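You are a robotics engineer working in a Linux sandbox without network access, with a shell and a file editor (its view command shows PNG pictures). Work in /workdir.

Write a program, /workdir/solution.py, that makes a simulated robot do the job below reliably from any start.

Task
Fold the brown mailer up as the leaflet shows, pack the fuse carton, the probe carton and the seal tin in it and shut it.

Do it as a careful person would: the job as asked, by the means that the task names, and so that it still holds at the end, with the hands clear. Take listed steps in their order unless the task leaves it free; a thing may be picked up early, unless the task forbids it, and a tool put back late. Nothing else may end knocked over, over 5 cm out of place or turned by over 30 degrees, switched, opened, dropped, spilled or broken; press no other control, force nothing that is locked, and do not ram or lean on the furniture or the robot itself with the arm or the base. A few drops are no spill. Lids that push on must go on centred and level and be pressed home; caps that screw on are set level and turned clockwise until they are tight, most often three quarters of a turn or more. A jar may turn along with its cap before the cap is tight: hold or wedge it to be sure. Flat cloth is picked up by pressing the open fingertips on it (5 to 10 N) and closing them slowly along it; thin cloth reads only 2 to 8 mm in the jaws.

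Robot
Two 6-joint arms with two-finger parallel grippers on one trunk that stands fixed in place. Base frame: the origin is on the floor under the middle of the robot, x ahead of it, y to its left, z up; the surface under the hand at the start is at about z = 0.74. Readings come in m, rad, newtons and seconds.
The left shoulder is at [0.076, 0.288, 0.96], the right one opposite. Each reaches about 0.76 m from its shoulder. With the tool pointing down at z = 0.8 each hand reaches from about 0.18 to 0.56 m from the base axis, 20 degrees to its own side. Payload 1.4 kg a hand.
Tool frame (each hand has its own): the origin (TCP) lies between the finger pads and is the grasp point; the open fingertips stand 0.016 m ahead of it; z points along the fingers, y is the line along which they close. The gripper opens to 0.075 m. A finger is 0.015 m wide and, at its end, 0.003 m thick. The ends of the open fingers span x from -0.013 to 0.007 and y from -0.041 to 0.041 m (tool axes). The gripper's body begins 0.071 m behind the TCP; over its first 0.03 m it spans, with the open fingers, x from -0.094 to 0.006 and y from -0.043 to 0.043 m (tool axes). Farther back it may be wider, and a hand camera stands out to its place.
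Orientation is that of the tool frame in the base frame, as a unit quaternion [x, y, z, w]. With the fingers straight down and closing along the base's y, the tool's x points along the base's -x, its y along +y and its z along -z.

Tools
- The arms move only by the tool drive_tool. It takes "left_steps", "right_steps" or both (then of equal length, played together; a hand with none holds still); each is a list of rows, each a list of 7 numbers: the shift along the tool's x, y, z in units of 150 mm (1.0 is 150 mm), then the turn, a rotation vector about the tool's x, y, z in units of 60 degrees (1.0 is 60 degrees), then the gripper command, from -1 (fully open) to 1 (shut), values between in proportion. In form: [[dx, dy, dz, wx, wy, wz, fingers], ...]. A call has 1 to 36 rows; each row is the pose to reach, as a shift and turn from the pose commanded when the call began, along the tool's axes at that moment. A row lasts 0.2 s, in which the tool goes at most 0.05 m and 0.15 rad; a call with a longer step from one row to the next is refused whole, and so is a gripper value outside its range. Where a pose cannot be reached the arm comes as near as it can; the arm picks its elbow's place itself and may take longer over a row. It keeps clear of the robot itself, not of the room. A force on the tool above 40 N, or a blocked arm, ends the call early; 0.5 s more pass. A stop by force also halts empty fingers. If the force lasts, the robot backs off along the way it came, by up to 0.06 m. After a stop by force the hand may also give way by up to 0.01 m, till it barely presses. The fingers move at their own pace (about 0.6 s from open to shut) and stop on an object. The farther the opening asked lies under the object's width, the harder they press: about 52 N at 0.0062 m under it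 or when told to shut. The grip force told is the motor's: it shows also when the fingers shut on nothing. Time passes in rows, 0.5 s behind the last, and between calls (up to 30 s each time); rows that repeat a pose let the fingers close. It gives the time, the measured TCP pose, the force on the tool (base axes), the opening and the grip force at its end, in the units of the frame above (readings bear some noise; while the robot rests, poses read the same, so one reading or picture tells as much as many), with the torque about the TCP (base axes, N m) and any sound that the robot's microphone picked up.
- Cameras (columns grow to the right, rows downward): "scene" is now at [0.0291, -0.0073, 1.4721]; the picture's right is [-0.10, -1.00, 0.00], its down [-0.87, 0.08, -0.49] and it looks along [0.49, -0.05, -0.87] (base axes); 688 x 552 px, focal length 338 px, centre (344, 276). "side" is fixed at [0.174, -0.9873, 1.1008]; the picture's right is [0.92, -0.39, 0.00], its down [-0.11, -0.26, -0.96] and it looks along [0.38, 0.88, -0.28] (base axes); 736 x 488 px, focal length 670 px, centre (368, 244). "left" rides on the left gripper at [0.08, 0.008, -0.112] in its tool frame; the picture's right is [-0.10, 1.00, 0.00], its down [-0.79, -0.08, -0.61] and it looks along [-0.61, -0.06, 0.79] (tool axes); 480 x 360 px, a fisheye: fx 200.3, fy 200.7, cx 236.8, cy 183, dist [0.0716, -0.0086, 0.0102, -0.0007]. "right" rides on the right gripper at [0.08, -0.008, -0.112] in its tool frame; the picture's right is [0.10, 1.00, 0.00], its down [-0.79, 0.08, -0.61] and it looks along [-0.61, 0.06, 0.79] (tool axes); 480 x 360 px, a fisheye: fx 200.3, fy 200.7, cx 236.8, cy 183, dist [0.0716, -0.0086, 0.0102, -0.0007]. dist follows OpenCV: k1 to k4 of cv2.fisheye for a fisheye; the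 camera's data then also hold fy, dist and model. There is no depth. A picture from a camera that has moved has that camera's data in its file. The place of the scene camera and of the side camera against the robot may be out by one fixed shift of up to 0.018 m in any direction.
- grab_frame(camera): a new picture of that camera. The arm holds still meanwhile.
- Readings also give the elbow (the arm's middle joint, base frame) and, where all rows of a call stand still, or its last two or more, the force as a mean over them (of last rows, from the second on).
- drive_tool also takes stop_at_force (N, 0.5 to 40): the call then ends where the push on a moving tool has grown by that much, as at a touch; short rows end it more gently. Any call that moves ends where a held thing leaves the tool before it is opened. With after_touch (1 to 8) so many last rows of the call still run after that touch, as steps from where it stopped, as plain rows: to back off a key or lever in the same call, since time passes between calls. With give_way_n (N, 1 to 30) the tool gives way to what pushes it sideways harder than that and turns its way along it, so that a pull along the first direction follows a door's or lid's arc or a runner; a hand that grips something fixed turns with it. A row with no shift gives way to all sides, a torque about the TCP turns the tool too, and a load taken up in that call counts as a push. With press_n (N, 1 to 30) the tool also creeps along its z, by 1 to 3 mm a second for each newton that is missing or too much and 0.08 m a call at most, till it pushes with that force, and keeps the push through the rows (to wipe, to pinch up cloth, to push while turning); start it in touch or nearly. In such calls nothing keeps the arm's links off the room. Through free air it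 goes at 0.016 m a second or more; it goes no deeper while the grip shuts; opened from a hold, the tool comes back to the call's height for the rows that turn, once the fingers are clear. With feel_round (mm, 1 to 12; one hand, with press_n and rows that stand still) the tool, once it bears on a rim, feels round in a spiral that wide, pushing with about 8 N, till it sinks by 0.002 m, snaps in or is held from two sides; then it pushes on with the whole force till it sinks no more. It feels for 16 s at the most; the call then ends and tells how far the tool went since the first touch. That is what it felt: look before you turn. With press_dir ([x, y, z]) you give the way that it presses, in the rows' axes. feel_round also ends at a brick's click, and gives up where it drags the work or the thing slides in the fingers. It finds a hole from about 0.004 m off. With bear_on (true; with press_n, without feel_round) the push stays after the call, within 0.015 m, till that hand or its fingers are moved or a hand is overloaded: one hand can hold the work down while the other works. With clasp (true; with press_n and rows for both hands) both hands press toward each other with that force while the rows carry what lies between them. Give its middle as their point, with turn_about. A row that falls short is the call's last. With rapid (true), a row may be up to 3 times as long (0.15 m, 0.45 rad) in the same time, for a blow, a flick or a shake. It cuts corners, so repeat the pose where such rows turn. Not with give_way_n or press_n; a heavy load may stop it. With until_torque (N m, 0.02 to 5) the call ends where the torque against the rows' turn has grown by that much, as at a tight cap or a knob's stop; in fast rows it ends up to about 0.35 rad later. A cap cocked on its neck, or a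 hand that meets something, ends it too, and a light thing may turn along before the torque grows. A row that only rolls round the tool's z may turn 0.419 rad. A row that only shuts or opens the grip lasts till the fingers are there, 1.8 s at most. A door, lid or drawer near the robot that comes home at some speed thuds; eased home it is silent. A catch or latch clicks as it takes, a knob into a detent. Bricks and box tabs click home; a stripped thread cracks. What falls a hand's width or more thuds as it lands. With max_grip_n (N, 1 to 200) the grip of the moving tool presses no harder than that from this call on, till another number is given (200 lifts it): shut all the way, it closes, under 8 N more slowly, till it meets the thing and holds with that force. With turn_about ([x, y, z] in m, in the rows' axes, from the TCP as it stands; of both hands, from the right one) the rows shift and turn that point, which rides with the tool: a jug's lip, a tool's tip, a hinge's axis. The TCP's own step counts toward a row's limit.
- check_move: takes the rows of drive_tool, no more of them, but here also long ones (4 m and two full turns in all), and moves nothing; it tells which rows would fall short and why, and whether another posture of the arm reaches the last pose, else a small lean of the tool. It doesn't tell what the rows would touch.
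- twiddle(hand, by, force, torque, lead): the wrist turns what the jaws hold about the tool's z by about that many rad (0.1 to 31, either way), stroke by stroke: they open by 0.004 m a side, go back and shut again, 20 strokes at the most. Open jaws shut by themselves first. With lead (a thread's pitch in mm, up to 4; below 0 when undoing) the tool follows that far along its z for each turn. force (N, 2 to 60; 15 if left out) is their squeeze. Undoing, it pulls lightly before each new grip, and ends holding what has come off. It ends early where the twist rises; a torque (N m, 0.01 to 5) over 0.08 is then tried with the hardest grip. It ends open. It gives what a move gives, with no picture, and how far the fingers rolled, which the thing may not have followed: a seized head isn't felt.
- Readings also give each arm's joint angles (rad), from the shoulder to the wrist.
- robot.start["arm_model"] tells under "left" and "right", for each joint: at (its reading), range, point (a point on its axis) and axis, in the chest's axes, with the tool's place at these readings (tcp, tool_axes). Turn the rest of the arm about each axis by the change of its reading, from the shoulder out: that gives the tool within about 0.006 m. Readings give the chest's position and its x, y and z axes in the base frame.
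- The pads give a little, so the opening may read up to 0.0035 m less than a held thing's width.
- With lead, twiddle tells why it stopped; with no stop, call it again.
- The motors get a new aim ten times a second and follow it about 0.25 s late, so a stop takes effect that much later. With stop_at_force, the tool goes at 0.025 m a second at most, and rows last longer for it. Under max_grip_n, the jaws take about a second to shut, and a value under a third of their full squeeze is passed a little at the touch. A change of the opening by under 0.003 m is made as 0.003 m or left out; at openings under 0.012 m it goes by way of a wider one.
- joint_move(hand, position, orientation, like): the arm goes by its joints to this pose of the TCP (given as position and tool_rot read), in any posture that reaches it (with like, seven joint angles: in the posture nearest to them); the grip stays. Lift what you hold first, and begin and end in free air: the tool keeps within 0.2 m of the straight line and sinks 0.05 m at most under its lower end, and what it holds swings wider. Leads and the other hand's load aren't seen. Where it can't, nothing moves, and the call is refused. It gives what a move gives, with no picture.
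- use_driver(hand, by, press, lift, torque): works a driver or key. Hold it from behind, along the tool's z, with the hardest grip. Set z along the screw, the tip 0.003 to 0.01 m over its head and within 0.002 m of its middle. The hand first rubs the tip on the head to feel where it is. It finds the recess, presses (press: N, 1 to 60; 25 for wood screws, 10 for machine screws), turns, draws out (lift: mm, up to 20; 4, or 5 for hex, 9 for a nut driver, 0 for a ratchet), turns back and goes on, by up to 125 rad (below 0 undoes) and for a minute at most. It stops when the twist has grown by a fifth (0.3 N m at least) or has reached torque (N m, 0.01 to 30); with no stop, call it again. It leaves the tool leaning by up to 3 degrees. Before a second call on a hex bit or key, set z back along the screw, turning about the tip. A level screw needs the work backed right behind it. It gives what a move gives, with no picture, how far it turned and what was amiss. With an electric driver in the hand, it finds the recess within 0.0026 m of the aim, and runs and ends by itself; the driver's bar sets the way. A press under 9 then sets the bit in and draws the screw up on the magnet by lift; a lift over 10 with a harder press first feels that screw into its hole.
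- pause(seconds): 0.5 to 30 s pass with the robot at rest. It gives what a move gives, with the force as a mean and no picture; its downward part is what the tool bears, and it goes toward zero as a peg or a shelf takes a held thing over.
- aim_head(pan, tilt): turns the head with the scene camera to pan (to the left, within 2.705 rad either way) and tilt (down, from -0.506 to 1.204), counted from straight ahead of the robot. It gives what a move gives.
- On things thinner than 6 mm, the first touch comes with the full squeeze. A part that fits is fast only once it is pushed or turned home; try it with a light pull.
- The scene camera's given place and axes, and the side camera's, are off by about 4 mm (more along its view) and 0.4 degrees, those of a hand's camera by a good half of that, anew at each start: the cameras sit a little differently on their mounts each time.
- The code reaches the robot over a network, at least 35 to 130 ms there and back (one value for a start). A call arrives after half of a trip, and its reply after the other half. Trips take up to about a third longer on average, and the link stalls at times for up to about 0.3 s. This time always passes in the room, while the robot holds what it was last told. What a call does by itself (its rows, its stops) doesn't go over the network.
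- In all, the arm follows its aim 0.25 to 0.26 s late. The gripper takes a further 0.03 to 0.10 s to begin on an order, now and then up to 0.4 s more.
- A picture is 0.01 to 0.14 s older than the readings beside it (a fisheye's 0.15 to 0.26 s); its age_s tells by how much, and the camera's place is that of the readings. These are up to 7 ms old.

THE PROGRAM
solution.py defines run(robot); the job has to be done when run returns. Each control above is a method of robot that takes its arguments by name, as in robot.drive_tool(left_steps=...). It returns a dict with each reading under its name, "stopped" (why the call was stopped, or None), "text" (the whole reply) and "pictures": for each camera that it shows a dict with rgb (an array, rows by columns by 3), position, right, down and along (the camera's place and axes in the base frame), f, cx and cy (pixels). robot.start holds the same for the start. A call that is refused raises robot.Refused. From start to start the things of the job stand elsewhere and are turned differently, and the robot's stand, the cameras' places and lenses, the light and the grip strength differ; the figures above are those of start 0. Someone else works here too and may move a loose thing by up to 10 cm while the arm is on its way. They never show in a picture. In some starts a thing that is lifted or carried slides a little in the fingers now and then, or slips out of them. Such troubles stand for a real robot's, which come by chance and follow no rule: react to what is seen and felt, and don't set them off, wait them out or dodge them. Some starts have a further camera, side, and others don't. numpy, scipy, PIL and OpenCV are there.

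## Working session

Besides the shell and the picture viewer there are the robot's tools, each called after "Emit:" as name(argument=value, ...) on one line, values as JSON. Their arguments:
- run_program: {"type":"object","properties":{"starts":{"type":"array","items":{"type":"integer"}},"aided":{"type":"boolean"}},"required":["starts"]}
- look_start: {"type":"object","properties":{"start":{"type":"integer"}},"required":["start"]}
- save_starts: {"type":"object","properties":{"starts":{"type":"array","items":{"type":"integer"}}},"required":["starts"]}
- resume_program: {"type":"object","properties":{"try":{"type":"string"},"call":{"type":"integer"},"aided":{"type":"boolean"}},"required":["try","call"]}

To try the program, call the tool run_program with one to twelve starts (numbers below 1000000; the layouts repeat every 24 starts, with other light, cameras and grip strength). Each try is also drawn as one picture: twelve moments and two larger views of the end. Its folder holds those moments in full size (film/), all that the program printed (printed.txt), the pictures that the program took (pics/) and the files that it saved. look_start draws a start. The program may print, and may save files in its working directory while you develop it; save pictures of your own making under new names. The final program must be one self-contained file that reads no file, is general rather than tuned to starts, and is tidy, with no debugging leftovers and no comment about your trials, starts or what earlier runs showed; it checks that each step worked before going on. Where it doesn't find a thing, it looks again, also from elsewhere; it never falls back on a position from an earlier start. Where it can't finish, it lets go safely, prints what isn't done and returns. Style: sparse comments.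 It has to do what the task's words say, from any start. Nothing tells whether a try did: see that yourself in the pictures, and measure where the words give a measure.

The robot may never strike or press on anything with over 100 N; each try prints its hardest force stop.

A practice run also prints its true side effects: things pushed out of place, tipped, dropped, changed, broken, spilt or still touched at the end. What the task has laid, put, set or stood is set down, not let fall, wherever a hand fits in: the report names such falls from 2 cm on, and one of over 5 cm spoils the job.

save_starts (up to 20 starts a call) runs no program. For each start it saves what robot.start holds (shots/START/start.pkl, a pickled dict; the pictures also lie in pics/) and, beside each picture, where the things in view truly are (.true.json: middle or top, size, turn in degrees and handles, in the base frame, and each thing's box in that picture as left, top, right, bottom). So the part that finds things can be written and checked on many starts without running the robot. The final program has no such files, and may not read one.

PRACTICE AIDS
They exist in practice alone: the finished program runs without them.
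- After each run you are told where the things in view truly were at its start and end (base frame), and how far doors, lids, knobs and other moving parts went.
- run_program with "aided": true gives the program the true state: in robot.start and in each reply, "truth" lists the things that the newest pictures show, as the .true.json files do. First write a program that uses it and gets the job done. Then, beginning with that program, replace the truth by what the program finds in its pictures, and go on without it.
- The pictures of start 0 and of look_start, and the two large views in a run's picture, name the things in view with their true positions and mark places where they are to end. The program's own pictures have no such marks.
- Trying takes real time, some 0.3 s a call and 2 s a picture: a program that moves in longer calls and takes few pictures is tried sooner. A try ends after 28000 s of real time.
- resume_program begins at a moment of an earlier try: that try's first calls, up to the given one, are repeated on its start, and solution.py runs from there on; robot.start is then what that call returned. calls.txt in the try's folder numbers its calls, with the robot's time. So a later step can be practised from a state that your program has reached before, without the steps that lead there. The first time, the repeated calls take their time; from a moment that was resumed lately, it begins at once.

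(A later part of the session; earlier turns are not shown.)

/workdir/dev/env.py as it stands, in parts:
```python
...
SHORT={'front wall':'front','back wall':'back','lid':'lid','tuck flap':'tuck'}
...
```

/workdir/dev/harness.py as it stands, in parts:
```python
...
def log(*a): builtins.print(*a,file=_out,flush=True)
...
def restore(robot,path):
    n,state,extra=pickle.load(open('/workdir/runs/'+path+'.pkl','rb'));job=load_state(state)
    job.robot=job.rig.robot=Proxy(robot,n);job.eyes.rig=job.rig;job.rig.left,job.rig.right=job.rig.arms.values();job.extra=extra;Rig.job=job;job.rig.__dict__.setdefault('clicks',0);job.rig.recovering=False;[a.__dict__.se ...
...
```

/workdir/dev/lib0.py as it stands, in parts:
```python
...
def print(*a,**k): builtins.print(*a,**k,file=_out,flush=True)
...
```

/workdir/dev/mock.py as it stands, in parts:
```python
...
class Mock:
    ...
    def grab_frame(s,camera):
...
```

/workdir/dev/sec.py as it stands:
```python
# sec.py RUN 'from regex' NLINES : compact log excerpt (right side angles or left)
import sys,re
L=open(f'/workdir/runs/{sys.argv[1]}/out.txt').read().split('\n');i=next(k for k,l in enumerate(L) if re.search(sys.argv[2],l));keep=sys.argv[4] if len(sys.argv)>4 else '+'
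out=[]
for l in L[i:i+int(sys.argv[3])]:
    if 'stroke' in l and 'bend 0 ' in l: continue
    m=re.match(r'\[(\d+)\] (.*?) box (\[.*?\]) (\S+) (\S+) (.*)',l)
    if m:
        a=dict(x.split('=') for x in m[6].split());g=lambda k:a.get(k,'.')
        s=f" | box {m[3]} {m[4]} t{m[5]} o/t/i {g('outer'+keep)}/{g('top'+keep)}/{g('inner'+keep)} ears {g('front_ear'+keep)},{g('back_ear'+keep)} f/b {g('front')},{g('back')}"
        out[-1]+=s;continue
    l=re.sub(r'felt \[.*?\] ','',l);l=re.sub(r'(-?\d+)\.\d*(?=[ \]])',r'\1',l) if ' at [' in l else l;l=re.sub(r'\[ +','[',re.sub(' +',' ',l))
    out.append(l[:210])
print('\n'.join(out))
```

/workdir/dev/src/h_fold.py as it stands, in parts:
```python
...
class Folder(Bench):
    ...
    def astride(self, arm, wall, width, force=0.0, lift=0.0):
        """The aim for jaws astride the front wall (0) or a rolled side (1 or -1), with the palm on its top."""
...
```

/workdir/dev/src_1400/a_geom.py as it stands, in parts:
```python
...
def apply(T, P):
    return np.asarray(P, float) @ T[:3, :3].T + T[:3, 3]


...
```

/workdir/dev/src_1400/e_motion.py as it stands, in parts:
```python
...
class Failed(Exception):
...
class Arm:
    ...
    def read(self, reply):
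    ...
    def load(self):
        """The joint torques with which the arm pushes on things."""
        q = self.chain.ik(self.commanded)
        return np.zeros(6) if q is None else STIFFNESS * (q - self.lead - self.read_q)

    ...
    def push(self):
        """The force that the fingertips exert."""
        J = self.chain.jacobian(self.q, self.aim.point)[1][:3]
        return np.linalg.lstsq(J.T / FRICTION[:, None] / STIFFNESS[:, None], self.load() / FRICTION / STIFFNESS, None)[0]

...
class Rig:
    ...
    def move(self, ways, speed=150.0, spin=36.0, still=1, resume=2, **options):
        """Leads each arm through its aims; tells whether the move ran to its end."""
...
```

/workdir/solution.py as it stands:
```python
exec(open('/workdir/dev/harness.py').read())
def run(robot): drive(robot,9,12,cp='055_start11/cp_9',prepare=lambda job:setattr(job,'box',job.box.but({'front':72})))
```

```bash
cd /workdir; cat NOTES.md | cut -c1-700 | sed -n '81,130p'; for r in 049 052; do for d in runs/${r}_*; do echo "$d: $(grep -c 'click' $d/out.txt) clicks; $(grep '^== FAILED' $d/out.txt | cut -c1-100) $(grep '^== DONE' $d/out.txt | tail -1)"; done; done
```

```text
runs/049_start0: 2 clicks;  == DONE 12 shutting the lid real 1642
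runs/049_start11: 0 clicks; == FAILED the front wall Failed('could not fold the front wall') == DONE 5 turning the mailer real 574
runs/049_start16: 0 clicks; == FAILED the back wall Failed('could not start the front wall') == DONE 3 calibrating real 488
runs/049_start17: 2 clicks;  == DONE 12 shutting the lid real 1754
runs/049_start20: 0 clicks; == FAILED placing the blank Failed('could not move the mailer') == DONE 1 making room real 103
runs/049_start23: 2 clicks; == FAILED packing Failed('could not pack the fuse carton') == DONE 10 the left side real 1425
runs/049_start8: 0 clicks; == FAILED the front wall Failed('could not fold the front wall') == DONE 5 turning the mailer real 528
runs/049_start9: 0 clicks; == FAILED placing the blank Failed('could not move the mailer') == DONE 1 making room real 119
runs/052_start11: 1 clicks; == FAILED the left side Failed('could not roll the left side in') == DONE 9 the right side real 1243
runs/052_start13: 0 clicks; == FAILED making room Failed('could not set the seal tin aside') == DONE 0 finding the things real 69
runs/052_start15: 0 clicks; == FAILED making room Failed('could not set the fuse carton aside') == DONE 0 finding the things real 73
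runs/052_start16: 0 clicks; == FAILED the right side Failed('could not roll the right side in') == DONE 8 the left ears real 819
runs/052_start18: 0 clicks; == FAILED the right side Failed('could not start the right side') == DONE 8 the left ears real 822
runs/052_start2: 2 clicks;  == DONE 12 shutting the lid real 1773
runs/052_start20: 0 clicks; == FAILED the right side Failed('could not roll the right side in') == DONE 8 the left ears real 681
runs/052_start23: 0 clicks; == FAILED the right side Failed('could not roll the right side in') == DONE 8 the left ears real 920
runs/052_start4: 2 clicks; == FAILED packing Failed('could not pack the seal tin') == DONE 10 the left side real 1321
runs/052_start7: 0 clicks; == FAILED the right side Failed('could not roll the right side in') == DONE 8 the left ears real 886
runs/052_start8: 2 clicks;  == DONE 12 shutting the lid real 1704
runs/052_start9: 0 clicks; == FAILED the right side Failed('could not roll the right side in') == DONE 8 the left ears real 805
```

```bash
cd /workdir; sed -n '/def seat/,/def grip/p' runs/052_start2/solution.py | head -5; sed -n '/def seat/,/    def [a-z_]*(self, arm, force)/p' dev/src_0720/h_fold.py | head -40; for r in 049_start0 049_start17 049_start23 052_start2 052_start4 052_start8 052_start11; do echo "== $r"; python3 dev/sec.py $r 'lift the right side' 200 | grep -E "^\[[0-9]+\] (rolled|astride|shut|pressed|eased|seat|grip)[a-z ]* r at|click|-- roll the right" | sed -E 's/ at \[[^]]*\] off \[[^]]*\]//; s/\| box [^t]*t[0-9]*//' | head -9; done
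```

```text
    def seat(self, arm, m):
        """With the jaws astride a rolled side, squeezes it and presses its top with the palm till the tabs drop in."""
        clicks = self.rig.clicks
        self.move(arm, arm.aim.but(width=max(arm.aim.width, 27.0)), speed=30, still=2)
        self.move(arm, self.astride(arm, m, 27.0, 0, 10), self.astride(arm, m, 27.0), speed=30)
        self.note("astride", arm)
        for press in (4, 12, 20):
            self.move(arm, self.astride(arm, m, 20.0, press), self.astride(arm, m, 0.0, press), speed=30, still=5, max_grip_n=200)
            self.note("shut", arm)
            self.move(arm, self.astride(arm, m, 0.0, 26), speed=30, still=3)
            self.note("pressed", arm)
            self.move(arm, self.astride(arm, m, 0.0, 6), speed=30, still=3)
            self.note("eased", arm)
            if self.rig.clicks >= clicks + 2:
                break
        self.free(arm)
        self.box = self.box.but(rolled(m))

    def hold_ears(self, arm, m, stance, out=44.0, force=11.0):
        """Lays a finger across each ear of one side and draws them down and together, which rights both walls."""
        edge = np.interp(out, (36, 58), (125.5, 113))
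        R, way = self.axes(-m, stance)[0], []
        for t in np.linspace(0, 1, 4):
            box = self.box.but({wall: self.box.angles[wall] * (1 - t) + 93 * t for wall in ("front", "back")})
            a, b = (box.on(wall + "_ear" + SIDE[m], m * (EAR_X + out), side * edge, HALF) for wall, side in (("front", -1), ("back", 1)))
            way.append(aim_at((a + b) / 2, R, min((b - a) @ box.dir(0, 1) - 7, OPEN), (6, 0, 0), -(0.6 + 0.4 * t) * force * EZ))
        self.approach(arm, way[0], 30 * EZ)
        self.move(arm, way[0].but(force=(0, 0, 0)), way[0], speed=20)
        self.note("on ears", arm)
        self.move(arm, *way[1:], speed=8, still=3)
        self.note("ears held", arm)
        self.box = box.but({"front": 90, "back": 90})

    def grip(self, arm, force):
== 049_start0
[382] rolled r push [1 0 0] w 15.6  o/t/i 90/75/95 ears 90,90 f/b 87,.
[385] astride r push [1 0 -1 ] w 26.9  o/t/i 89/84/80 ears 89,90 f/b .,88
[387] shut r push [0 0 -5] w 8.5  o/t/i 90/73/107 ears 90,90 f/b .,88
[389] pressed r push [0 0 -26] w 8.5  o/t/i 90/73/107 ears 90,90 f/b .,88
[391] eased r push [0 -0 -7] w 8.5  o/t/i 90/73/107 ears 90,90 f/b .,88
 ![393] heard: click, click
[393] shut r push [0 0 -12 ] w 8.5  o/t/i 90/89/92 ears 90,90 f/b .,88
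[395] pressed r push [0 -0 -25] w 8.5  o/t/i 90/89/92 ears 90,90 f/b .,88
[397] eased r push [0 -0 -5] w 8.5  o/t/i 90/89/92 ears 90,90 f/b .,88
== 049_start17
[429] rolled r push [1 -0 2] w 14.7  o/t/i 90/72/100 ears 90,90 f/b 88,.
[432] astride r push [1 -0 0] w 26.8  o/t/i 89/80/84 ears 90,89 f/b .,87
[434] shut r push [0 0 -4] w 8.4  o/t/i 90/74/107 ears 90,90 f/b .,87
[436] pressed r push [1 -0 -25] w 8.4  o/t/i 90/74/106 ears 90,90 f/b .,87
[438] eased r push [1 -0 -5] w 8.4  o/t/i 90/74/106 ears 90,90 f/b .,87
 ![440] heard: click, click
[440] shut r push [0 0 -11] w 8.6  o/t/i 90/84/96 ears 90,90 f/b .,87
[442] pressed r push [1 -0 -25] w 8.6  o/t/i 90/84/96 ears 90,90 f/b .,87
[444] eased r push [1 -0 -4] w 8.6  o/t/i 90/84/96 ears 90,90 f/b .,87
== 049_start23
[448] rolled r push [1 -0 1] w 18.8  o/t/i 90/92/71 ears 90,90 f/b 86,.
[451] astride r push [0 0 -1 ] w 27.0  o/t/i 89/98/64 ears 90,90 f/b .,88
[453] shut r push [-0 0 -5] w 8.4  o/t/i 90/73/107 ears 90,90 f/b .,88
[455] pressed r push [0 -0 -27] w 8.4  o/t/i 90/74/106 ears 90,90 f/b .,88
[457] eased r push [0 -0 -8] w 8.4  o/t/i 90/74/106 ears 90,90 f/b .,88
 ![459] heard: click, click
[459] shut r push [0 -0 -10] w 8.4  o/t/i 90/90/90 ears 90,90 f/b .,88
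[461] pressed r push [0 -0 -24] w 8.4  o/t/i 90/90/90 ears 90,90 f/b .,88
[463] eased r push [0 -1 -4] w 8.4  o/t/i 90/90/90 ears 90,90 f/b .,88
== 052_start2
[387] rolled r push [2 -0 2] w 19.0  o/t/i 90/88/76 ears 90,90 f/b 90,86
[390] astride r push [1 0 -0] w 27.2  o/t/i 89/97/65 ears 90,90 f/b 90,86
[392] shut r push [0 -0 -4] w 8.5  o/t/i 90/72/108 ears 90,90 f/b 89,87
[394] pressed r push [1 -1 -25] w 8.5  o/t/i 90/73/107 ears 90,90 f/b 90,87
[396] eased r push [0 -1 -7] w 8.5  o/t/i 90/73/107 ears 90,90 f/b 90,87
 ![398] heard: click, click
[398] shut r push [1 -0 -11] w 8.5  o/t/i 90/91/90 ears 90,90 f/b 90,88
[400] pressed r push [1 -0 -24] w 8.5  o/t/i 90/91/90 ears 90,90 f/b 90,88
[402] eased r push [1 -1 -4] w 8.5  o/t/i 90/91/90 ears 90,90 f/b 90,88
== 052_start4
[397] rolled r push [1 0 0] w 18.6  o/t/i 90/87/78 ears 90,90 f/b 88,.
[400] astride r push [0 1 -1] w 26.9  o/t/i 89/96/66 ears 90,90 f/b .,86
[402] shut r push [0 0 -6] w 8.5  o/t/i 90/70/111 ears 90,90 f/b .,87
[404] pressed r push [0 0 -28] w 8.5  o/t/i 90/70/110 ears 90,90 f/b .,87
[406] eased r push [0 0 -9] w 8.5  o/t/i 90/71/109 ears 90,90 f/b .,87
 ![408] heard: click, click
[408] shut r push [0 0 -12] w 8.5  o/t/i 90/90/90 ears 90,90 f/b .,87
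[410] pressed r push [0 0 -26] w 8.5  o/t/i 90/90/90 ears 90,90 f/b .,87
[412] eased r push [0 -0 -5] w 8.5  o/t/i 90/90/90 ears 90,90 f/b .,87
== 052_start8
[410] rolled r push [1 0 0] w 18.2  o/t/i 90/84/81 ears 90,90 f/b 89,.
[413] astride r push [1 -0 0] w 27.4  o/t/i 89/95/68 ears 90,90 f/b .,88
[415] shut r push [0 -0 -4] w 8.5  o/t/i 90/72/108 ears 90,90 f/b .,88
[417] pressed r push [0 -1 -26 ] w 8.3  o/t/i 90/73/107 ears 90,90 f/b .,88
[419] eased r push [0 -1 -7] w 8.3  o/t/i 90/73/107 ears 90,90 f/b .,88
 ![421] heard: click, click
[421] shut r push [0 -0 -10] w 8.5  o/t/i 90/89/92 ears 90,90 f/b .,88
[423] pressed r push [0 -1 -23] w 8.5  o/t/i 90/89/92 ears 90,90 f/b .,88
[425] eased r push [0 -1 -3] w 8.5  o/t/i 90/89/92 ears 90,90 f/b .,88
== 052_start11
[436] rolled r push [0 0 -0] w 14.8  o/t/i 90/73/98 ears 92,92 f/b 85,.
[439] astride r push [0 0 -0] w 27.0  o/t/i 89/75/89 ears 89,89 f/b .,83
[441] shut r push [0 0 -4] w 8.4  o/t/i 90/68/112 ears 90,90 f/b .,83
[443] pressed r push [0 0 -26] w 8.4  o/t/i 90/68/112 ears 90,90 f/b .,83
[445] eased r push [0 0 -6] w 8.4  o/t/i 90/68/112 ears 90,90 f/b .,83
[447] shut r push [0 0 -12 ] w 8.4  o/t/i 90/69/111 ears 90,90 f/b .,83
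[449] pressed r push [0 0 -25] w 8.4  o/t/i 90/69/111 ears 90,90 f/b .,84
[451] eased r push [0 0 -5] w 8.4  o/t/i 90/69/111 ears 90,90 f/b .,84
[453] shut r push [0 0 -19] w 8.4  o/t/i 90/69/111 ears 90,90 f/b .,84
```

```bash
cd /workdir; for r in 052_start16 052_start20 052_start23 052_start7 052_start9 055_start4 055_start18 055_start20 055_start12 055_start11; do echo "== $r"; python3 dev/sec.py $r 'lift the right side' 300 | grep -E "^\[[0-9]+\] (rolled|astride|shut|pressed|seat|grip)[a-z ]* r at|click|-- roll the right" | sed -E 's/ at \[[^]]*\] off \[[^]]*\]//; s/\| box [^t]*t[0-9]*//; s/ears [0-9.,]* //' | head -8 | cut -d' ' -f2- | tr '\n' ';' | sed 's/ r push//g; s/o\/t\/i //g; s/  */ /g'; echo; done
```

```text
== 052_start16
rolled [1 -0 1] w 16.0 91/77/91 f/b 84,.;astride [0 1 -1] w 27.0 89/82/81 f/b .,84;shut [0 -0 -4] w 8.6 90/68/112 f/b .,84;pressed [1 -0 -25] w 8.6 90/69/111 f/b .,84;shut [0 0 -12 ] w 8.4 90/70/110 f/b .,84;pressed [1 -0 -25] w 8.4 90/70/110 f/b .,84;shut [0 0 -19] w 8.4 90/68/112 f/b .,84;pressed [0 0 -26] w 8.4 90/68/112 f/b .,84;
== 052_start20
rolled [0 0 -0] w 12.9 90/69/108 f/b 83,.;astride [1 0 -1] w 26.9 89/66/97 f/b .,84;shut [0 0 -4] w 8.4 90/68/112 f/b .,84;pressed [0 0 -25] w 8.4 90/69/112 f/b .,84;shut [0 0 -12] w 8.4 90/70/110 f/b .,84;pressed [0 0 -25] w 8.4 90/70/110 f/b .,84;shut [0 0 -19] w 8.4 90/68/112 f/b .,84;pressed [0 0 -25] w 8.4 90/68/112 f/b .,84;
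== 052_start23
rolled [1 0 1] w 17.6 90/82/84 f/b 86,.;astride [0 1 -1] w 26.8 89/88/74 f/b .,85;shut [-0 0 -6] w 8.4 90/69/111 f/b .,86;pressed [-0 0 -28] w 8.4 90/69/111 f/b .,86;shut [0 0 -12] w 8.4 90/69/111 f/b .,86;pressed [0 0 -26] w 8.4 90/69/111 f/b .,86;shut [0 0 -20] w 8.4 90/69/111 f/b .,86;pressed [0 0 -26] w 8.4 90/70/111 f/b .,86;
== 052_start7
rolled [0 -0 0] w 11.8 90/69/109 f/b 85,.;astride [0 0 -0] w 26.7 89/67/97 f/b .,83;shut [0 -0 -3] w 8.5 90/68/112 f/b .,83;pressed [0 -0 -25] w 8.5 90/68/112 f/b .,83;shut [0 0 -12] w 8.5 90/69/111 f/b .,83;pressed [0 -0 -25] w 8.5 90/69/111 f/b .,83;shut [0 0 -20] w 8.3 90/68/112 f/b .,84;pressed [0 0 -25] w 8.3 90/68/112 f/b .,84;
== 052_start9
rolled [1 0 -0] w 12.9 90/70/107 f/b 86,.;astride [1 -0 0 ] w 27.0 89/70/92 f/b .,86;shut [1 -0 -2] w 8.4 90/68/112 f/b .,87;pressed [1 -0 -24] w 8.4 90/69/111 f/b .,87;shut [1 -0 -10] w 8.4 90/69/111 f/b .,87;pressed [1 -0 -24] w 8.4 90/70/110 f/b .,87;shut [1 -1 -17] w 8.4 90/69/111 f/b .,87;pressed [1 -0 -24 ] w 8.4 90/70/111 f/b .,87;
== 055_start4
rolled [-1 0 0] w 12.4 ./2/13 f/b 92,.;astride [-0 0 -0] w 27.6 -1/2/13 f/b .,82;shut [0 -1 -1] w 2.1 9/2/13 f/b .,82;-- roll the right side in;rolled [-6 1 -4] w 13.1 25/17/60 f/b 70,.;-- roll the right side in;-- roll the right side in;-- roll the right side in;
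== 055_start18
-- roll the right side in;-- roll the right side in;rolled [2 0 -2] w 31.3 85/./120 f/b .,.;-- roll the right side in;-- roll the right side in;
== 055_start20
-- roll the right side in;-- roll the right side in;-- roll the right side in;-- roll the right side in;
== 055_start12
rolled [-1 -0 0 ] w 11.9 90/68/112 f/b .,.;astride [-1 1 -1] w 27.3 90/64/99 f/b .,91;shut [-1 0 -5] w 8.8 90/65/115 f/b .,91;pressed [-0 -0 -25] w 8.8 90/65/115 f/b .,91;shut [-0 0 -13] w 8.8 90/68/112 f/b .,91;pressed [-0 -0 -25] w 8.8 90/68/113 f/b .,91;shut [-0 0 -20] w 8.8 90/69/111 f/b .,91;pressed [0 -0 -25 ] w 8.8 90/69/112 f/b .,91;
== 055_start11
-- roll the right side in;-- roll the right side in;-- roll the right side in;
```

```bash
cd /workdir; ls runs/061_start11 | head -20; ls runs/061_start11/pics | tail -5; python3 - <<'E'
import json,glob
f=sorted(glob.glob('/workdir/shots/11/*.true.json')+glob.glob('/workdir/shots/11/pics/*.true.json'))
print(f)
t=json.load(open(f[0]))
for x in (t if isinstance(t,list) else t.get('things',t))[:16]: print(str(x)[:330])
E
tail -40 runs/061_start11/printed.txt | cut -c1-300
```

```text
calls.txt
film
film.png
fit_348_left.jpg
fit_348_scene.jpg
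fit_363_right.jpg
fit_363_scene.jpg
fit_376_right.jpg
fit_376_scene.jpg
fit_389_right.jpg
fit_389_scene.jpg
fit_400_right.jpg
fit_400_scene.jpg
fit_405_left.jpg
fit_405_scene.jpg
fit_414_left.jpg
fit_414_scene.jpg
fit_424_left.jpg
fit_424_scene.jpg
fit_429_right.jpg
575_scene.png
576_scene.json
576_scene.png
577_scene.json
577_scene.png
['/workdir/shots/11/pics/000_left.true.json', '/workdir/shots/11/pics/000_right.true.json', '/workdir/shots/11/pics/000_scene.true.json', '/workdir/shots/11/pics/000_side.true.json']
{'name': 'brown mailer', 'centre': [0.398, -0.08, 0.741], 'size': [0.196, 0.123, 0.003], 'yaw': -75.0, 'tilt': 0, 'foot_top_z': [0.74, 0.743], 'box': [93, 105, 192, 182]}
{'name': 'fuse carton', 'centre': [0.554, 0.248, 0.748], 'size': [0.072, 0.044, 0.016], 'yaw': 60.0, 'tilt': 0, 'foot_top_z': [0.74, 0.756], 'box': [272, 187, 288, 209]}
{'name': 'brown mailer inside', 'top': [0.402, -0.079, 0.743], 'size': [0.152, 0.096], 'yaw': -75.0}
{'name': 'probe carton', 'centre': [0.395, 0.305, 0.75], 'size': [0.085, 0.036, 0.02], 'yaw': -78.0, 'tilt': 0, 'foot_top_z': [0.74, 0.76], 'box': [301, 124, 348, 157]}
{'name': 'seal tin', 'centre': [0.338, -0.312, 0.748], 'size': [0.053, 0.053, 0.016], 'yaw': -7.0, 'tilt': 0, 'foot_top_z': [0.74, 0.756], 'box': [44, 128, 66, 153]}
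{'name': 'brown mailer front wall', 'centre': [0.306, -0.105, 0.741], 'moves': 'turns', 'axis': [-0.27, 0.96, 0.0], 'pivot': [0.339, -0.096, 0.741], 'now': 0.0, 'shut_open': [90.0, 0.0], 'box': [76, 73, 163, 144]}
{'name': 'brown mailer right front ear', 'centre': [0.34, -0.223, 0.741], 'handles': [[0.349, -0.243, 0.741]], 'moves': 'turns', 'axis': [-0.96, -0.27, 0.0], 'pivot': [0.33, -0.197, 0.741], 'now': -0.0, 'shut_open': [90.0, 0.0], 'box': [68, 116, 97, 150]}
{'name': 'brown mailer left inner wall', 'centre': [0.343, 0.12, 0.741], 'handles': [[0.336, 0.144, 0.741]], 'moves': 'turns', 'axis': [0.96, 0.27, 0.0], 'pivot': [0.352, 0.087, 0.741], 'now': 0.0, 'shut_open': [90.0, 0.0], 'box': [196, 82, 253, 149]}
{'name': 'brown mailer left wall top', 'centre': [0.353, 0.084, 0.741], 'moves': 'turns', 'axis': [0.96, 0.27, 0.0], 'pivot': [0.354, 0.081, 0.741], 'now': 0.0, 'shut_open': [90.0, 0.0], 'box': [192, 93, 223, 149]}
{'name': 'brown mailer right outer wall', 'centre': [0.433, -0.207, 0.741], 'moves': 'turns', 'axis': [-0.96, -0.27, 0.0], 'pivot': [0.424, -0.174, 0.741], 'now': 0.0, 'shut_open': [90.0, 0.0], 'box': [77, 140, 126, 188]}
{'name': 'brown mailer left front ear', 'centre': [0.275, 0.013, 0.741], 'handles': [[0.273, 0.036, 0.741]], 'moves': 'turns', 'axis': [0.96, 0.27, 0.0], 'pivot': [0.28, -0.014, 0.741], 'now': -0.0, 'shut_open': [90.0, 0.0], 'box': [139, 67, 187, 109]}
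{'name': 'brown mailer left outer wall', 'centre': [0.363, 0.048, 0.741], 'moves': 'turns', 'axis': [0.96, 0.27, 0.0], 'pivot': [0.372, 0.015, 0.741], 'now': 0.0, 'shut_open': [90.0, 0.0], 'box': [159, 92, 222, 160]}
{'name': 'brown mailer right wall top', 'centre': [0.443, -0.243, 0.741], 'moves': 'turns', 'axis': [-0.96, -0.27, 0.0], 'pivot': [0.442, -0.24, 0.741], 'now': 0.0, 'shut_open': [90.0, 0.0], 'box': [77, 151, 108, 188]}
{'name': 'brown mailer back wall', 'centre': [0.49, -0.054, 0.741], 'moves': 'turns', 'axis': [0.27, -0.96, 0.0], 'pivot': [0.457, -0.063, 0.741], 'now': -0.0, 'shut_open': [90.0, 0.0], 'box': [126, 161, 204, 202]}
{'name': 'brown mailer right inner wall', 'centre': [0.453, -0.279, 0.741], 'handles': [[0.46, -0.304, 0.741]], 'moves': 'turns', 'axis': [-0.96, -0.27, 0.0], 'pivot': [0.444, -0.246, 0.741], 'now': 0.0, 'shut_open': [90.0, 0.0], 'box': [66, 152, 107, 194]}
{'name': 'brown mailer left back ear', 'centre': [0.456, 0.064, 0.741], 'handles': [[0.447, 0.084, 0.741]], 'moves': 'turns', 'axis': [0.96, 0.27, 0.0], 'pivot': [0.465, 0.037, 0.741], 'now': 0.0, 'shut_open': [90.0, 0.0], 'box': [190, 153, 224, 183]}
```

```bash
cd /workdir; cat dev/mock.py | head -70; cat dev/mk.sh; cat runs/060_start11/solution.py
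```

```text
# dry run of solution.py against a kinematic stand-in: python3 mock.py START
import sys,os,traceback
D='/tmp/mock'+sys.argv[1];os.makedirs(D,exist_ok=True);os.chdir(D);os.environ.setdefault('DOG','120')
exec(compile(open(os.environ.get('SOL','/workdir/solution.py')).read(),'solution.py','exec'))
STANDS=json.load(open('/workdir/dev/stands.json'));N=int(sys.argv[1]);_S=STANDS[str(N%24)]
find_stand=lambda pic: flat_pose(*_S[:3])
find_bench=lambda pic: (_S[3],_S[4])
_seat=Folder.seat
def _mock_seat(job,arm,m): job.rig.clicks+=1;_seat(job,arm,m);job.rig.clicks+=1
Folder.seat=_mock_seat
JOBS=[]
_init=Bench.__init__
def _mock_init(job,r): _init(job,r);JOBS.append(job)
Bench.__init__=_mock_init
class Mock:
    class Refused(Exception): pass
    def __init__(s,n):
        s.start=start(n);s.ch={h:Chain(s.start['arm_model'][h],s.start['chest position']) for h in HANDS}
        s.T={h:s.ch[h].tool.copy() for h in HANDS};s.w={h:75 for h in HANDS};s.t=0;s.grip={h:200 for h in HANDS};s.held={};s.items=make_items();T=truth(n);s.box=true_box(T)
        for i in s.items: i.T=flat_pose(*np.array(T[i.name]['centre'][:2])*1000,T[i.name]['yaw'])
        s.mount={h:inv(s.T[h])@Picture(h,s.start['pictures'][h],cast=1).T for h in HANDS}
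    def reply(s):
        r={'stopped':None,'text':'time_s: 0','time_s':s.t}
        for h in HANDS:
            q=s.ch[h].ik(s.T[h]);r|={h+'_position':list(s.T[h][:3,3]/1000),h+'_tool_rot':list(Rotation.from_matrix(s.T[h][:3,:3]).as_quat()),h+'_joint angles':list(np.insert(q,2,0)),h+'_width':s.w[h]/1000,h+'_gripper_force':0,h+'_force':[0,0,0],h+'_torque':[0,0,0]}
        return r
    def drive_tool(s,**a):
        for h in HANDS:
            rows=a.get(h+'_steps')
            if not rows: continue
            assert len(rows)<=36;T0=s.T[h]
            for r in rows:
                T=T0@pose(np.array(r[:3])*150,expm(np.array(r[3:6])*np.pi/3));d,t=gap(T,s.T[h]);assert d<=50 and t<=8.6,(d,t);s.T[h]=T;s.w[h]=(1-r[6])*37.5
            for a_ in [JOBS[-1].rig.arms[h]]*(JOBS[-1].stand is not None):
                d=a_.shape().from_balls(JOBS[-1].standing)
                if d<5: log('NEAR STAND',h,round(d),[f.name for f in traceback.extract_stack() if 'src' in f.filename][-7:-3])
            n=len(rows);s.grip[h]=a.get('max_grip_n',s.grip[h])
            if h in s.held:
                i,rel=s.held[h];i.T=s.T[h]@rel
                if s.w[h]>i.size[1]: del s.held[h];i.T=flat_pose(*i.T[:2,3],yaw_of(i.T))
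                else: s.w[h]=i.size[1]-1
            elif s.w[h]<1 and any(f.name=='seat' for f in traceback.extract_stack()): s.w[h]=8.4
            elif s.w[h]<1 and s.grip[h]<100:
                s.w[h]=10
                for i in s.items:
                    if np.linalg.norm(i.T[:3,3]-apply(s.T[h],TIP))<35 and s.grip[h]<12: s.held[h]=i,inv(s.T[h])@i.T;s.w[h]=i.size[1]-1
        s.t+=.2*n+.6;return s.reply()
    def joint_move(s,hand,position,orientation,like): s.T[hand]=pose(np.array(position)*1000,Rotation.from_quat(orientation).as_matrix());return s.reply()
    def pause(s,seconds): s.t+=seconds;return s.reply()
    def aim_head(s,**a): return s.reply()
    def check_move(s,**a): return {'text':'every row is in reach'}
    def grab_frame(s,camera):
        if camera=='side': return {'pictures':{},'truth':None}
        d=dict(s.start['pictures'][camera])
        if camera in HANDS:
            T=s.T[camera]@s.mount[camera];d|=dict(position=T[:3,3]/1000,right=T[:3,0],down=T[:3,1],along=T[:3,2])
        job=JOBS[-1];pic=Picture(camera,d,cast=1);pic.given=pic.T.copy();job.eyes.place(pic);m=draw_mailer(pic,(job.box or s.box).frames())
        rgb=np.where(m[...,None]>0,np.array([190,150,105],'u1'),np.array([70,70,70],'u1'))
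        for i,c in zip(s.items,((230,230,230),(220,180,30),(30,90,200))): pic.fill(rgb,cv2.convexHull(pic.project(i.corners()).astype('f4'))[:,0],c)
        d['rgb']=rgb
        return {'pictures':{camera:d},'truth':None}
def _true_q(arm):
    q=arm.chain.ik(arm.aim.T) if hasattr(arm,'aim') else None
    return arm.read_q if q is None else q
Arm.q=property(_true_q)
_restore=restore
def restore(robot,path):
    job=_restore(robot,path)
    for h,a in job.rig.arms.items(): robot.T[h]=a.commanded.copy();robot.w[h]=a.aim.width
    JOBS.append(job)
#!/bin/bash
# mock several starts, two at a time
cd /workdir/dev; printf '%s\n' "$@" | xargs -P2 -I{} sh -c 'OMP_NUM_THREADS=1 DOG=400 timeout 420 python3 mock.py {} 2>&1 | grep -v "^stand\|stroke.*room [0-9]" | tail -6 | sed "s/^/{}: /" > /tmp/mk_{}.txt'; for s in "$@"; do cat /tmp/mk_$s.txt; done
exec(open('/workdir/dev/harness.py').read())
def run(robot):
    job=restore(robot,'059_start11/cp_astride');other,arm=job.rig.arms.values();m=1
    def A(w,down,inward=0):
        a=job.astride(arm,m,w,down);return a.but(force=a.force-inward*job.box.dir(m,0))
    def go(tag,*way,**k):
        job.move(arm,*way,speed=30,**({'still':3}|k));job.note(tag,arm)
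    try:
        go('shut',A(20,4),A(0,4),still=6,max_grip_n=12)
        for k in range(2):
            go('pinned',A(0,26,2),max_grip_n=12)
            for wall in WALLS:
                job.right_wall(other,-m,wall,14,0.25)
                job.note('scene',other,'scene')
                if wall=='front': job.free(other);job.note('front released',other,'scene')
            go('pressed',A(0,30,3));job.note('scene',arm,'scene')
            go('grip 7',A(0,30,3),max_grip_n=7,still=5)
            go('grip 4',A(0,30,3),max_grip_n=4,still=5);job.note('scene',arm,'scene')
            go('open',A(14,28,3),max_grip_n=200);job.note('scene',arm,'scene')
            go('shut',A(0,20,3),still=5);job.note('scene',arm,'scene')
            if job.rig.clicks>=2: break
        job.free(arm);job.park();job.note('end',arm,'scene')
    except Failed as e: log('FAILED',e)
```

```bash
cd /workdir; cat >> dev/harness.py <<'E'
def both(job,tag,arm,s='+',cams=None):
    a={}
    for cam in cams or (arm.name,'scene'):
        job.robot.grab_frame(camera=cam)
        a|={SHORT[t['name'][13:]]:t['now'] for t in job.robot.truth or [] if 'now' in t}
    B=inv(job.box.T);g=lambda k:'%.0f'%a[k] if k in a else '.'
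    p=apply(B@arm.chain.fk(arm.read_q+arm.offset),PALM_EDGE);f=B[:3,:3]@arm.push()
    log(f"[{job.robot.n}] {tag}: palm {p[0]:.1f} {p[1]:.1f} {p[2]:.2f} push {f[0]:.0f} {f[1]:.0f} {f[2]:.0f} w {arm.width:.1f} sq {arm.squeeze:.0f} o/t/i {g('outer'+s)}/{g('top'+s)}/{g('inner'+s)} ears {g('front_ear'+s)},{g('back_ear'+s)} f/b {g('front')},{g('back')}")
    return a
E
cat > solution.py <<'E'
exec(open('/workdir/dev/harness.py').read())
def run(robot):
    job=restore(robot,'059_start11/cp_astride');other,arm=job.rig.arms.values();m=1
    def go(w,down,grip=200,still=4,via=()):
        job.move(arm,*[job.astride(arm,m,*v) for v in via],job.astride(arm,m,w,down),speed=30,still=still,max_grip_n=grip);both(job,f'w{w} d{down} g{grip}',arm)
        if job.rig.clicks>=2: raise Failed('locked')
    try:
        go(0,4,20,6,[(20,4)])
        go(13,4);go(13,15);go(13,30);go(17,30);go(13,30)
        go(0,30,7,14);go(0,30,14,8);go(0,30,28,8);go(13,30)
        go(17,4);go(17,30);go(13,30)
        go(9,30,200,8);go(8,30,200,8);go(13,30)
        go(13,12);go(0,12,7,14);go(0,30,7,6);go(13,30)
        go(0,30);go(13,30)
    except Failed as e: log('END',e)
E
cd dev; python3 mock.py 11 | tail -3; tail -3 /tmp/mock11/out.txt
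```

```text
 cpu 0.572690486907959
[498] w13 d30 g200: palm 134.0 -109.4 -8.68 push 0 0 0 w 13.0 sq 0 o/t/i ././. ears .,. f/b .,.
[501] w0 d30 g200: palm 137.1 -109.8 -8.20 push -0 -1 0 w 0.0 sq 0 o/t/i ././. ears .,. f/b .,.
[504] w13 d30 g200: palm 134.0 -109.4 -8.68 push 0 0 0 w 13.0 sq 0 o/t/i ././. ears .,. f/b .,.
```

Emit:
resume_program(try="059_start11", call=438, aided=true)

```text
start 11: the program ran to its end; ended at 857 s after 48 calls; force stops 0; side effects: spares box is still touched; spares box right side is still touched; spares box flap is still touched; spares box right roll is still touched; picture: runs/062_start11/film.png
truly, at the start (base frame, m): brown mailer middle [0.398, -0.08, 0.741], turned -75.0 degrees; fuse carton middle [0.554, 0.248, 0.748], turned 60.0 degrees; brown mailer inside top [0.402, -0.079, 0.743], turned -75.0 degrees; probe carton middle [0.395, 0.305, 0.75], turned -78.0 degrees; seal tin middle [0.338, -0.312, 0.748], turned -7.0 degrees; brown mailer front wall middle [0.306, -0.105, 0.741], turned to 0.0 degrees (shut 90.0, open 0.0); brown mailer right front ear middle [0.34, -0.223, 0.741], turned to -0.0 degrees (shut 90.0, open 0.0); brown mailer left inner wall middle [0.343, 0.12, 0.741], turned to 0.0 degrees (shut 90.0, open 0.0); brown mailer left wall top middle [0.353, 0.084, 0.741], turned to 0.0 degrees (shut 90.0, open 0.0); brown mailer right outer wall middle [0.433, -0.207, 0.741], turned to 0.0 degrees (shut 90.0, open 0.0); brown mailer left front ear middle [0.275, 0.013, 0.741], turned to -0.0 degrees (shut 90.0, open 0.0); brown mailer left outer wall middle [0.363, 0.048, 0.741], turned to 0.0 degrees (shut 90.0, open 0.0); brown mailer right wall top middle [0.443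, -0.243, 0.741], turned to 0.0 degrees (shut 90.0, open 0.0); brown mailer back wall middle [0.49, -0.054, 0.741], turned to -0.0 degrees (shut 90.0, open 0.0); brown mailer right inner wall middle [0.453, -0.279, 0.741], turned to 0.0 degrees (shut 90.0, open 0.0); brown mailer left back ear middle [0.456, 0.064, 0.741], turned to 0.0 degrees (shut 90.0, open 0.0)
truly, at the end (base frame, m): brown mailer middle [0.434, 0.01, 0.741], turned -89.0 degrees; fuse carton middle [0.324, 0.488, 0.748], turned 35.0 degrees; brown mailer inside top [0.438, 0.01, 0.743], turned -89.0 degrees; probe carton middle [0.323, 0.389, 0.75], turned -162.0 degrees; seal tin middle [0.334, -0.401, 0.748], turned -29.0 degrees; brown mailer right outer wall middle [0.435, -0.088, 0.776], turned to 89.6 degrees (shut 90.0, open 0.0); brown mailer right inner wall middle [0.435, -0.081, 0.777], turned to 97.1 degrees (shut 90.0, open 0.0); brown mailer right back ear middle [0.473, -0.084, 0.777], turned to 89.5 degrees (shut 90.0, open 0.0); brown mailer right wall top middle [0.435, -0.085, 0.81], turned to 82.6 degrees (shut 90.0, open 0.0); brown mailer right front ear middle [0.398, -0.085, 0.777], turned to 89.5 degrees (shut 90.0, open 0.0); brown mailer left back ear middle [0.471, 0.109, 0.777], turned to 82.3 degrees (shut 90.0, open 0.0); brown mailer left front ear middle [0.393, 0.114, 0.777], turned to 69.2 degrees (shut 90.0, open 0.0); brown mailer left outer wall middle [0.432, 0.143, 0.742], turned to 0.0 degrees (shut 90.0, open 0.0); brown mailer front wall middle [0.369, 0.009, 0.775], turned to 83.8 degrees (shut 90.0, open 0.0); brown mailer back wall middle [0.499, 0.011, 0.775], turned to 83.8 degrees (shut 90.0, open 0.0); brown mailer left wall top middle [0.432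, 0.18, 0.742], turned to -0.0 degrees (shut 90.0, open 0.0)
truly, parts that move: brown mailer front wall turns from 90 (shut) to 0 (open) degrees: 0 at the start, 0 to 83.8 on the way, 83.8 at the end; brown mailer right front ear turns from 90 (shut) to 0 (open) degrees: -0 at the start, -0 to 91.3 on the way, 89.5 at the end; brown mailer left inner wall turns from 90 (shut) to 0 (open) degrees: 0 at the start, 0 to 0 on the way, 0 at the end; brown mailer left wall top turns from 90 (shut) to 0 (open) degrees: 0 at the start, 0 to 0 on the way, -0 at the end; brown mailer right outer wall turns from 90 (shut) to 0 (open) degrees: 0 at the start, 0 to 90.5 on the way, 89.6 at the end; brown mailer left front ear turns from 90 (shut) to 0 (open) degrees: -0 at the start, -0 to 69.2 on the way, 69.2 at the end; brown mailer left outer wall turns from 90 (shut) to 0 (open) degrees: 0 at the start, 0 to 0 on the way, 0 at the end; brown mailer right wall top turns from 90 (shut) to 0 (open) degrees: 0 at the start, 0 to 82.6 on the way, 82.6 at the end
```

```bash
cd /workdir; cat runs/062_start11/out.txt | cut -c1-200
```

```text
[441] w0 d4 g20: palm 95.1 -21.8 73.35 push -1 0 -6 w 8.4 sq 37 o/t/i 90/58/122 ears 90,90 f/b 82,82
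[444] w13 d4 g200: palm 92.2 -23.2 72.13 push -0 0 -5 w 12.9 sq 2 o/t/i 90/56/120 ears 90,90 f/b 82,82
[447] w13 d15 g200: palm 93.0 -23.6 70.02 push -1 0 -16 w 12.9 sq 1 o/t/i 90/60/116 ears 90,90 f/b 82,82
[450] w13 d30 g200: palm 94.4 -29.5 62.15 push -2 -0 -30 w 12.9 sq 1 o/t/i 90/66/111 ears 90,90 f/b 83,83
[453] w17 d30 g200: palm 92.9 -29.6 61.45 push -2 -1 -29 w 17.1 sq 1 o/t/i 89/73/100 ears 90,90 f/b 83,83
[456] w13 d30 g200: palm 94.4 -28.9 61.44 push -2 -1 -29 w 15.2 sq 16 o/t/i 90/72/102 ears 90,90 f/b 83,83
[459] w0 d30 g7: palm 95.6 -28.4 61.53 push -2 -1 -28 w 15.2 sq 6 o/t/i 90/72/102 ears 90,90 f/b 83,83
[462] w0 d30 g14: palm 95.3 -28.6 61.62 push -2 -1 -28 w 14.8 sq 10 o/t/i 90/72/102 ears 90,90 f/b 83,83
[465] w0 d30 g28: palm 96.4 -28.7 61.52 push -2 -1 -28 w 12.5 sq 27 o/t/i 90/70/106 ears 90,90 f/b 83,83
[468] w13 d30 g200: palm 94.2 -29.7 61.74 push -2 -1 -29 w 13.3 sq 1 o/t/i 90/69/107 ears 91,91 f/b 83,83
[471] w17 d4 g200: palm 91.2 -22.8 70.94 push -0 0 -4 w 16.7 sq 1 o/t/i 90/70/104 ears 90,90 f/b 83,83
[474] w17 d30 g200: palm 92.5 -29.6 61.32 push -2 0 -29 w 16.7 sq 2 o/t/i 90/72/101 ears 90,90 f/b 83,83
[477] w13 d30 g200: palm 94.1 -29.5 61.71 push -2 -0 -29 w 14.4 sq 16 o/t/i 90/71/103 ears 90,90 f/b 83,83
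[480] w9 d30 g200: palm 96.4 -29.7 61.44 push -2 -0 -28 w 9.1 sq 2 o/t/i 90/73/108 ears 90,90 f/b 83,83
[483] w8 d30 g200: palm 96.4 -29.9 61.26 push -2 -1 -29 w 8.7 sq 35 o/t/i 90/73/107 ears 90,90 f/b 83,83
   ![484] heard: click, click
[486] w13 d30 g200: palm 94.9 -29.9 60.45 push -2 -1 -28 w 12.5 sq 0 o/t/i 90/83/97 ears 90,90 f/b 84,84
END locked
```

```bash
cd /workdir; cat > solution.py <<'E'
exec(open('/workdir/dev/harness.py').read())
def run(robot):
    job=restore(robot,'059_start11/cp_astride');other,arm=job.rig.arms.values();m=1
    def go(w,down,grip=200,still=4,via=()):
        job.move(arm,*[job.astride(arm,m,*v) for v in via],job.astride(arm,m,w,down),speed=30,still=still,max_grip_n=grip);both(job,f'w{w} d{down} g{grip}',arm,cams=['right'])
        if job.rig.clicks>=2: raise Failed('locked')
    try:
        go(0,4,200,6,[(20,4)])
        for w in (9.3,9.9,8.8,10.5):
            go(17,30);go(w,8,via=[(17,8)]);go(w,30);go(13,30)
    except Failed as e: log('END',e)
    job.robot.grab_frame(camera='side')
E
cd dev; python3 mock.py 11 | tail -3; tail -1 /tmp/mock11/out.txt; ls ../runs/062_start11/pics | head -70 | tr '\n' ' '
```

```text
 cpu 0.19568204879760742
[472] w13 d30 g200: palm 134.5 -109.7 -8.79 push 0 -0 0 w 13.0 sq 0 o/t/i ././. ears .,. f/b .,.
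492_right.json 492_right.png 494_right.json 494_right.png 495_scene.json 495_scene.png 497_right.json 497_right.png 498_scene.json 498_scene.png 500_right.json 500_right.png 501_scene.json 501_scene.png 503_right.json 503_right.png 504_scene.json 504_scene.png 506_right.json 506_right.png 507_scene.json 507_scene.png 509_right.json 509_right.png 510_scene.json 510_scene.png 512_right.json 512_right.png 513_scene.json 513_scene.png 515_right.json 515_right.png 516_scene.json 516_scene.png 518_right.json 518_right.png 519_scene.json 519_scene.png 521_right.json 521_right.png 522_scene.json 522_scene.png 524_right.json 524_right.png 525_scene.json 525_scene.png 527_right.json 527_right.png 528_scene.json 528_scene.png 530_right.json 530_right.png 531_scene.json 531_scene.png 533_right.json 533_right.png 534_scene.json 534_scene.png 536_right.json 536_right.png 537_scene.json 537_scene.png 539_right.json 539_right.png 540_scene.json 540_scene.png 
```

Emit:
resume_program(try="059_start11", call=438, aided=true)

```text
start 11: the program ran to its end; ended at 832 s after 11 calls; force stops 0; side effects: spares box is still touched; spares box right side is still touched; spares box flap is still touched; spares box right roll is still touched; picture: runs/063_start11/film.png
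truly, at the start (base frame, m): brown mailer middle [0.398, -0.08, 0.741], turned -75.0 degrees; fuse carton middle [0.554, 0.248, 0.748], turned 60.0 degrees; brown mailer inside top [0.402, -0.079, 0.743], turned -75.0 degrees; probe carton middle [0.395, 0.305, 0.75], turned -78.0 degrees; seal tin middle [0.338, -0.312, 0.748], turned -7.0 degrees; brown mailer front wall middle [0.306, -0.105, 0.741], turned to 0.0 degrees (shut 90.0, open 0.0); brown mailer right front ear middle [0.34, -0.223, 0.741], turned to -0.0 degrees (shut 90.0, open 0.0); brown mailer left inner wall middle [0.343, 0.12, 0.741], turned to 0.0 degrees (shut 90.0, open 0.0); brown mailer left wall top middle [0.353, 0.084, 0.741], turned to 0.0 degrees (shut 90.0, open 0.0); brown mailer right outer wall middle [0.433, -0.207, 0.741], turned to 0.0 degrees (shut 90.0, open 0.0); brown mailer left front ear middle [0.275, 0.013, 0.741], turned to -0.0 degrees (shut 90.0, open 0.0); brown mailer left outer wall middle [0.363, 0.048, 0.741], turned to 0.0 degrees (shut 90.0, open 0.0); brown mailer right wall top middle [0.443, -0.243, 0.741], turned to 0.0 degrees (shut 90.0, open 0.0); brown mailer back wall middle [0.49, -0.054, 0.741], turned to -0.0 degrees (shut 90.0, open 0.0); brown mailer right inner wall middle [0.453, -0.279, 0.741], turned to 0.0 degrees (shut 90.0, open 0.0); brown mailer left back ear middle [0.456, 0.064, 0.741], turned to 0.0 degrees (shut 90.0, open 0.0)
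truly, at the end (base frame, m): brown mailer middle [0.434, 0.01, 0.741], turned -89.0 degrees; fuse carton middle [0.324, 0.488, 0.748], turned 35.0 degrees; brown mailer inside top [0.438, 0.01, 0.743], turned -89.0 degrees; probe carton middle [0.323, 0.389, 0.75], turned -162.0 degrees; seal tin middle [0.334, -0.401, 0.748], turned -29.0 degrees; brown mailer right outer wall middle [0.435, -0.088, 0.776], turned to 89.7 degrees (shut 90.0, open 0.0); brown mailer right inner wall middle [0.435, -0.081, 0.777], turned to 99.1 degrees (shut 90.0, open 0.0); brown mailer right back ear middle [0.473, -0.084, 0.777], turned to 89.5 degrees (shut 90.0, open 0.0); brown mailer right wall top middle [0.435, -0.085, 0.81], turned to 80.5 degrees (shut 90.0, open 0.0); brown mailer right front ear middle [0.398, -0.085, 0.777], turned to 89.5 degrees (shut 90.0, open 0.0); brown mailer left back ear middle [0.471, 0.109, 0.777], turned to 82.3 degrees (shut 90.0, open 0.0); brown mailer left front ear middle [0.393, 0.114, 0.777], turned to 69.2 degrees (shut 90.0, open 0.0); brown mailer left outer wall middle [0.432, 0.143, 0.742], turned to 0.0 degrees (shut 90.0, open 0.0); brown mailer front wall middle [0.369, 0.009, 0.775], turned to 83.6 degrees (shut 90.0, open 0.0); brown mailer back wall middle [0.499, 0.011, 0.775], turned to 83.6 degrees (shut 90.0, open 0.0); brown mailer left wall top middle [0.432, 0.18, 0.742], turned to -0.0 degrees (shut 90.0, open 0.0)
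truly, parts that move: brown mailer front wall turns from 90 (shut) to 0 (open) degrees: 0 at the start, 0 to 83.6 on the way, 83.6 at the end; brown mailer right front ear turns from 90 (shut) to 0 (open) degrees: -0 at the start, -0 to 90 on the way, 89.5 at the end; brown mailer left inner wall turns from 90 (shut) to 0 (open) degrees: 0 at the start, 0 to 0 on the way, 0 at the end; brown mailer left wall top turns from 90 (shut) to 0 (open) degrees: 0 at the start, 0 to 0 on the way, -0 at the end; brown mailer right outer wall turns from 90 (shut) to 0 (open) degrees: 0 at the start, 0 to 90.4 on the way, 89.7 at the end; brown mailer left front ear turns from 90 (shut) to 0 (open) degrees: -0 at the start, -0 to 69.2 on the way, 69.2 at the end; brown mailer left outer wall turns from 90 (shut) to 0 (open) degrees: 0 at the start, 0 to 0 on the way, 0 at the end; brown mailer right wall top turns from 90 (shut) to 0 (open) degrees: 0 at the start, 0 to 80.5 on the way, 80.5 at the end
```

```bash
cd /workdir; cat runs/063_start11/out.txt | cut -c1-200
```

```text
[440] w0 d4 g200: palm 95.0 -21.7 74.18 push -1 1 -6 w 8.4 sq 46 o/t/i 90/57/123 ears 90,90 f/b 82,82
[442] w17 d30 g200: palm 91.9 -28.9 62.30 push -2 0 -30 w 17.5 sq 1 o/t/i 90/65/107 ears 90,90 f/b 83,83
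[444] w9.3 d8 g200: palm 94.7 -21.7 70.54 push -1 0 -9 w 9.1 sq 6 o/t/i 90/68/112 ears 90,90 f/b 83,83
[446] w9.3 d30 g200: palm 96.3 -28.8 61.65 push -2 -1 -29 w 9.1 sq 6 o/t/i 90/72/108 ears 90,90 f/b 83,83
   ![447] heard: click, click
[448] w13 d30 g200: palm 94.4 -28.7 60.85 push -2 -1 -29 w 13.3 sq 0 o/t/i 90/80/99 ears 90,90 f/b 84,84
END locked
```

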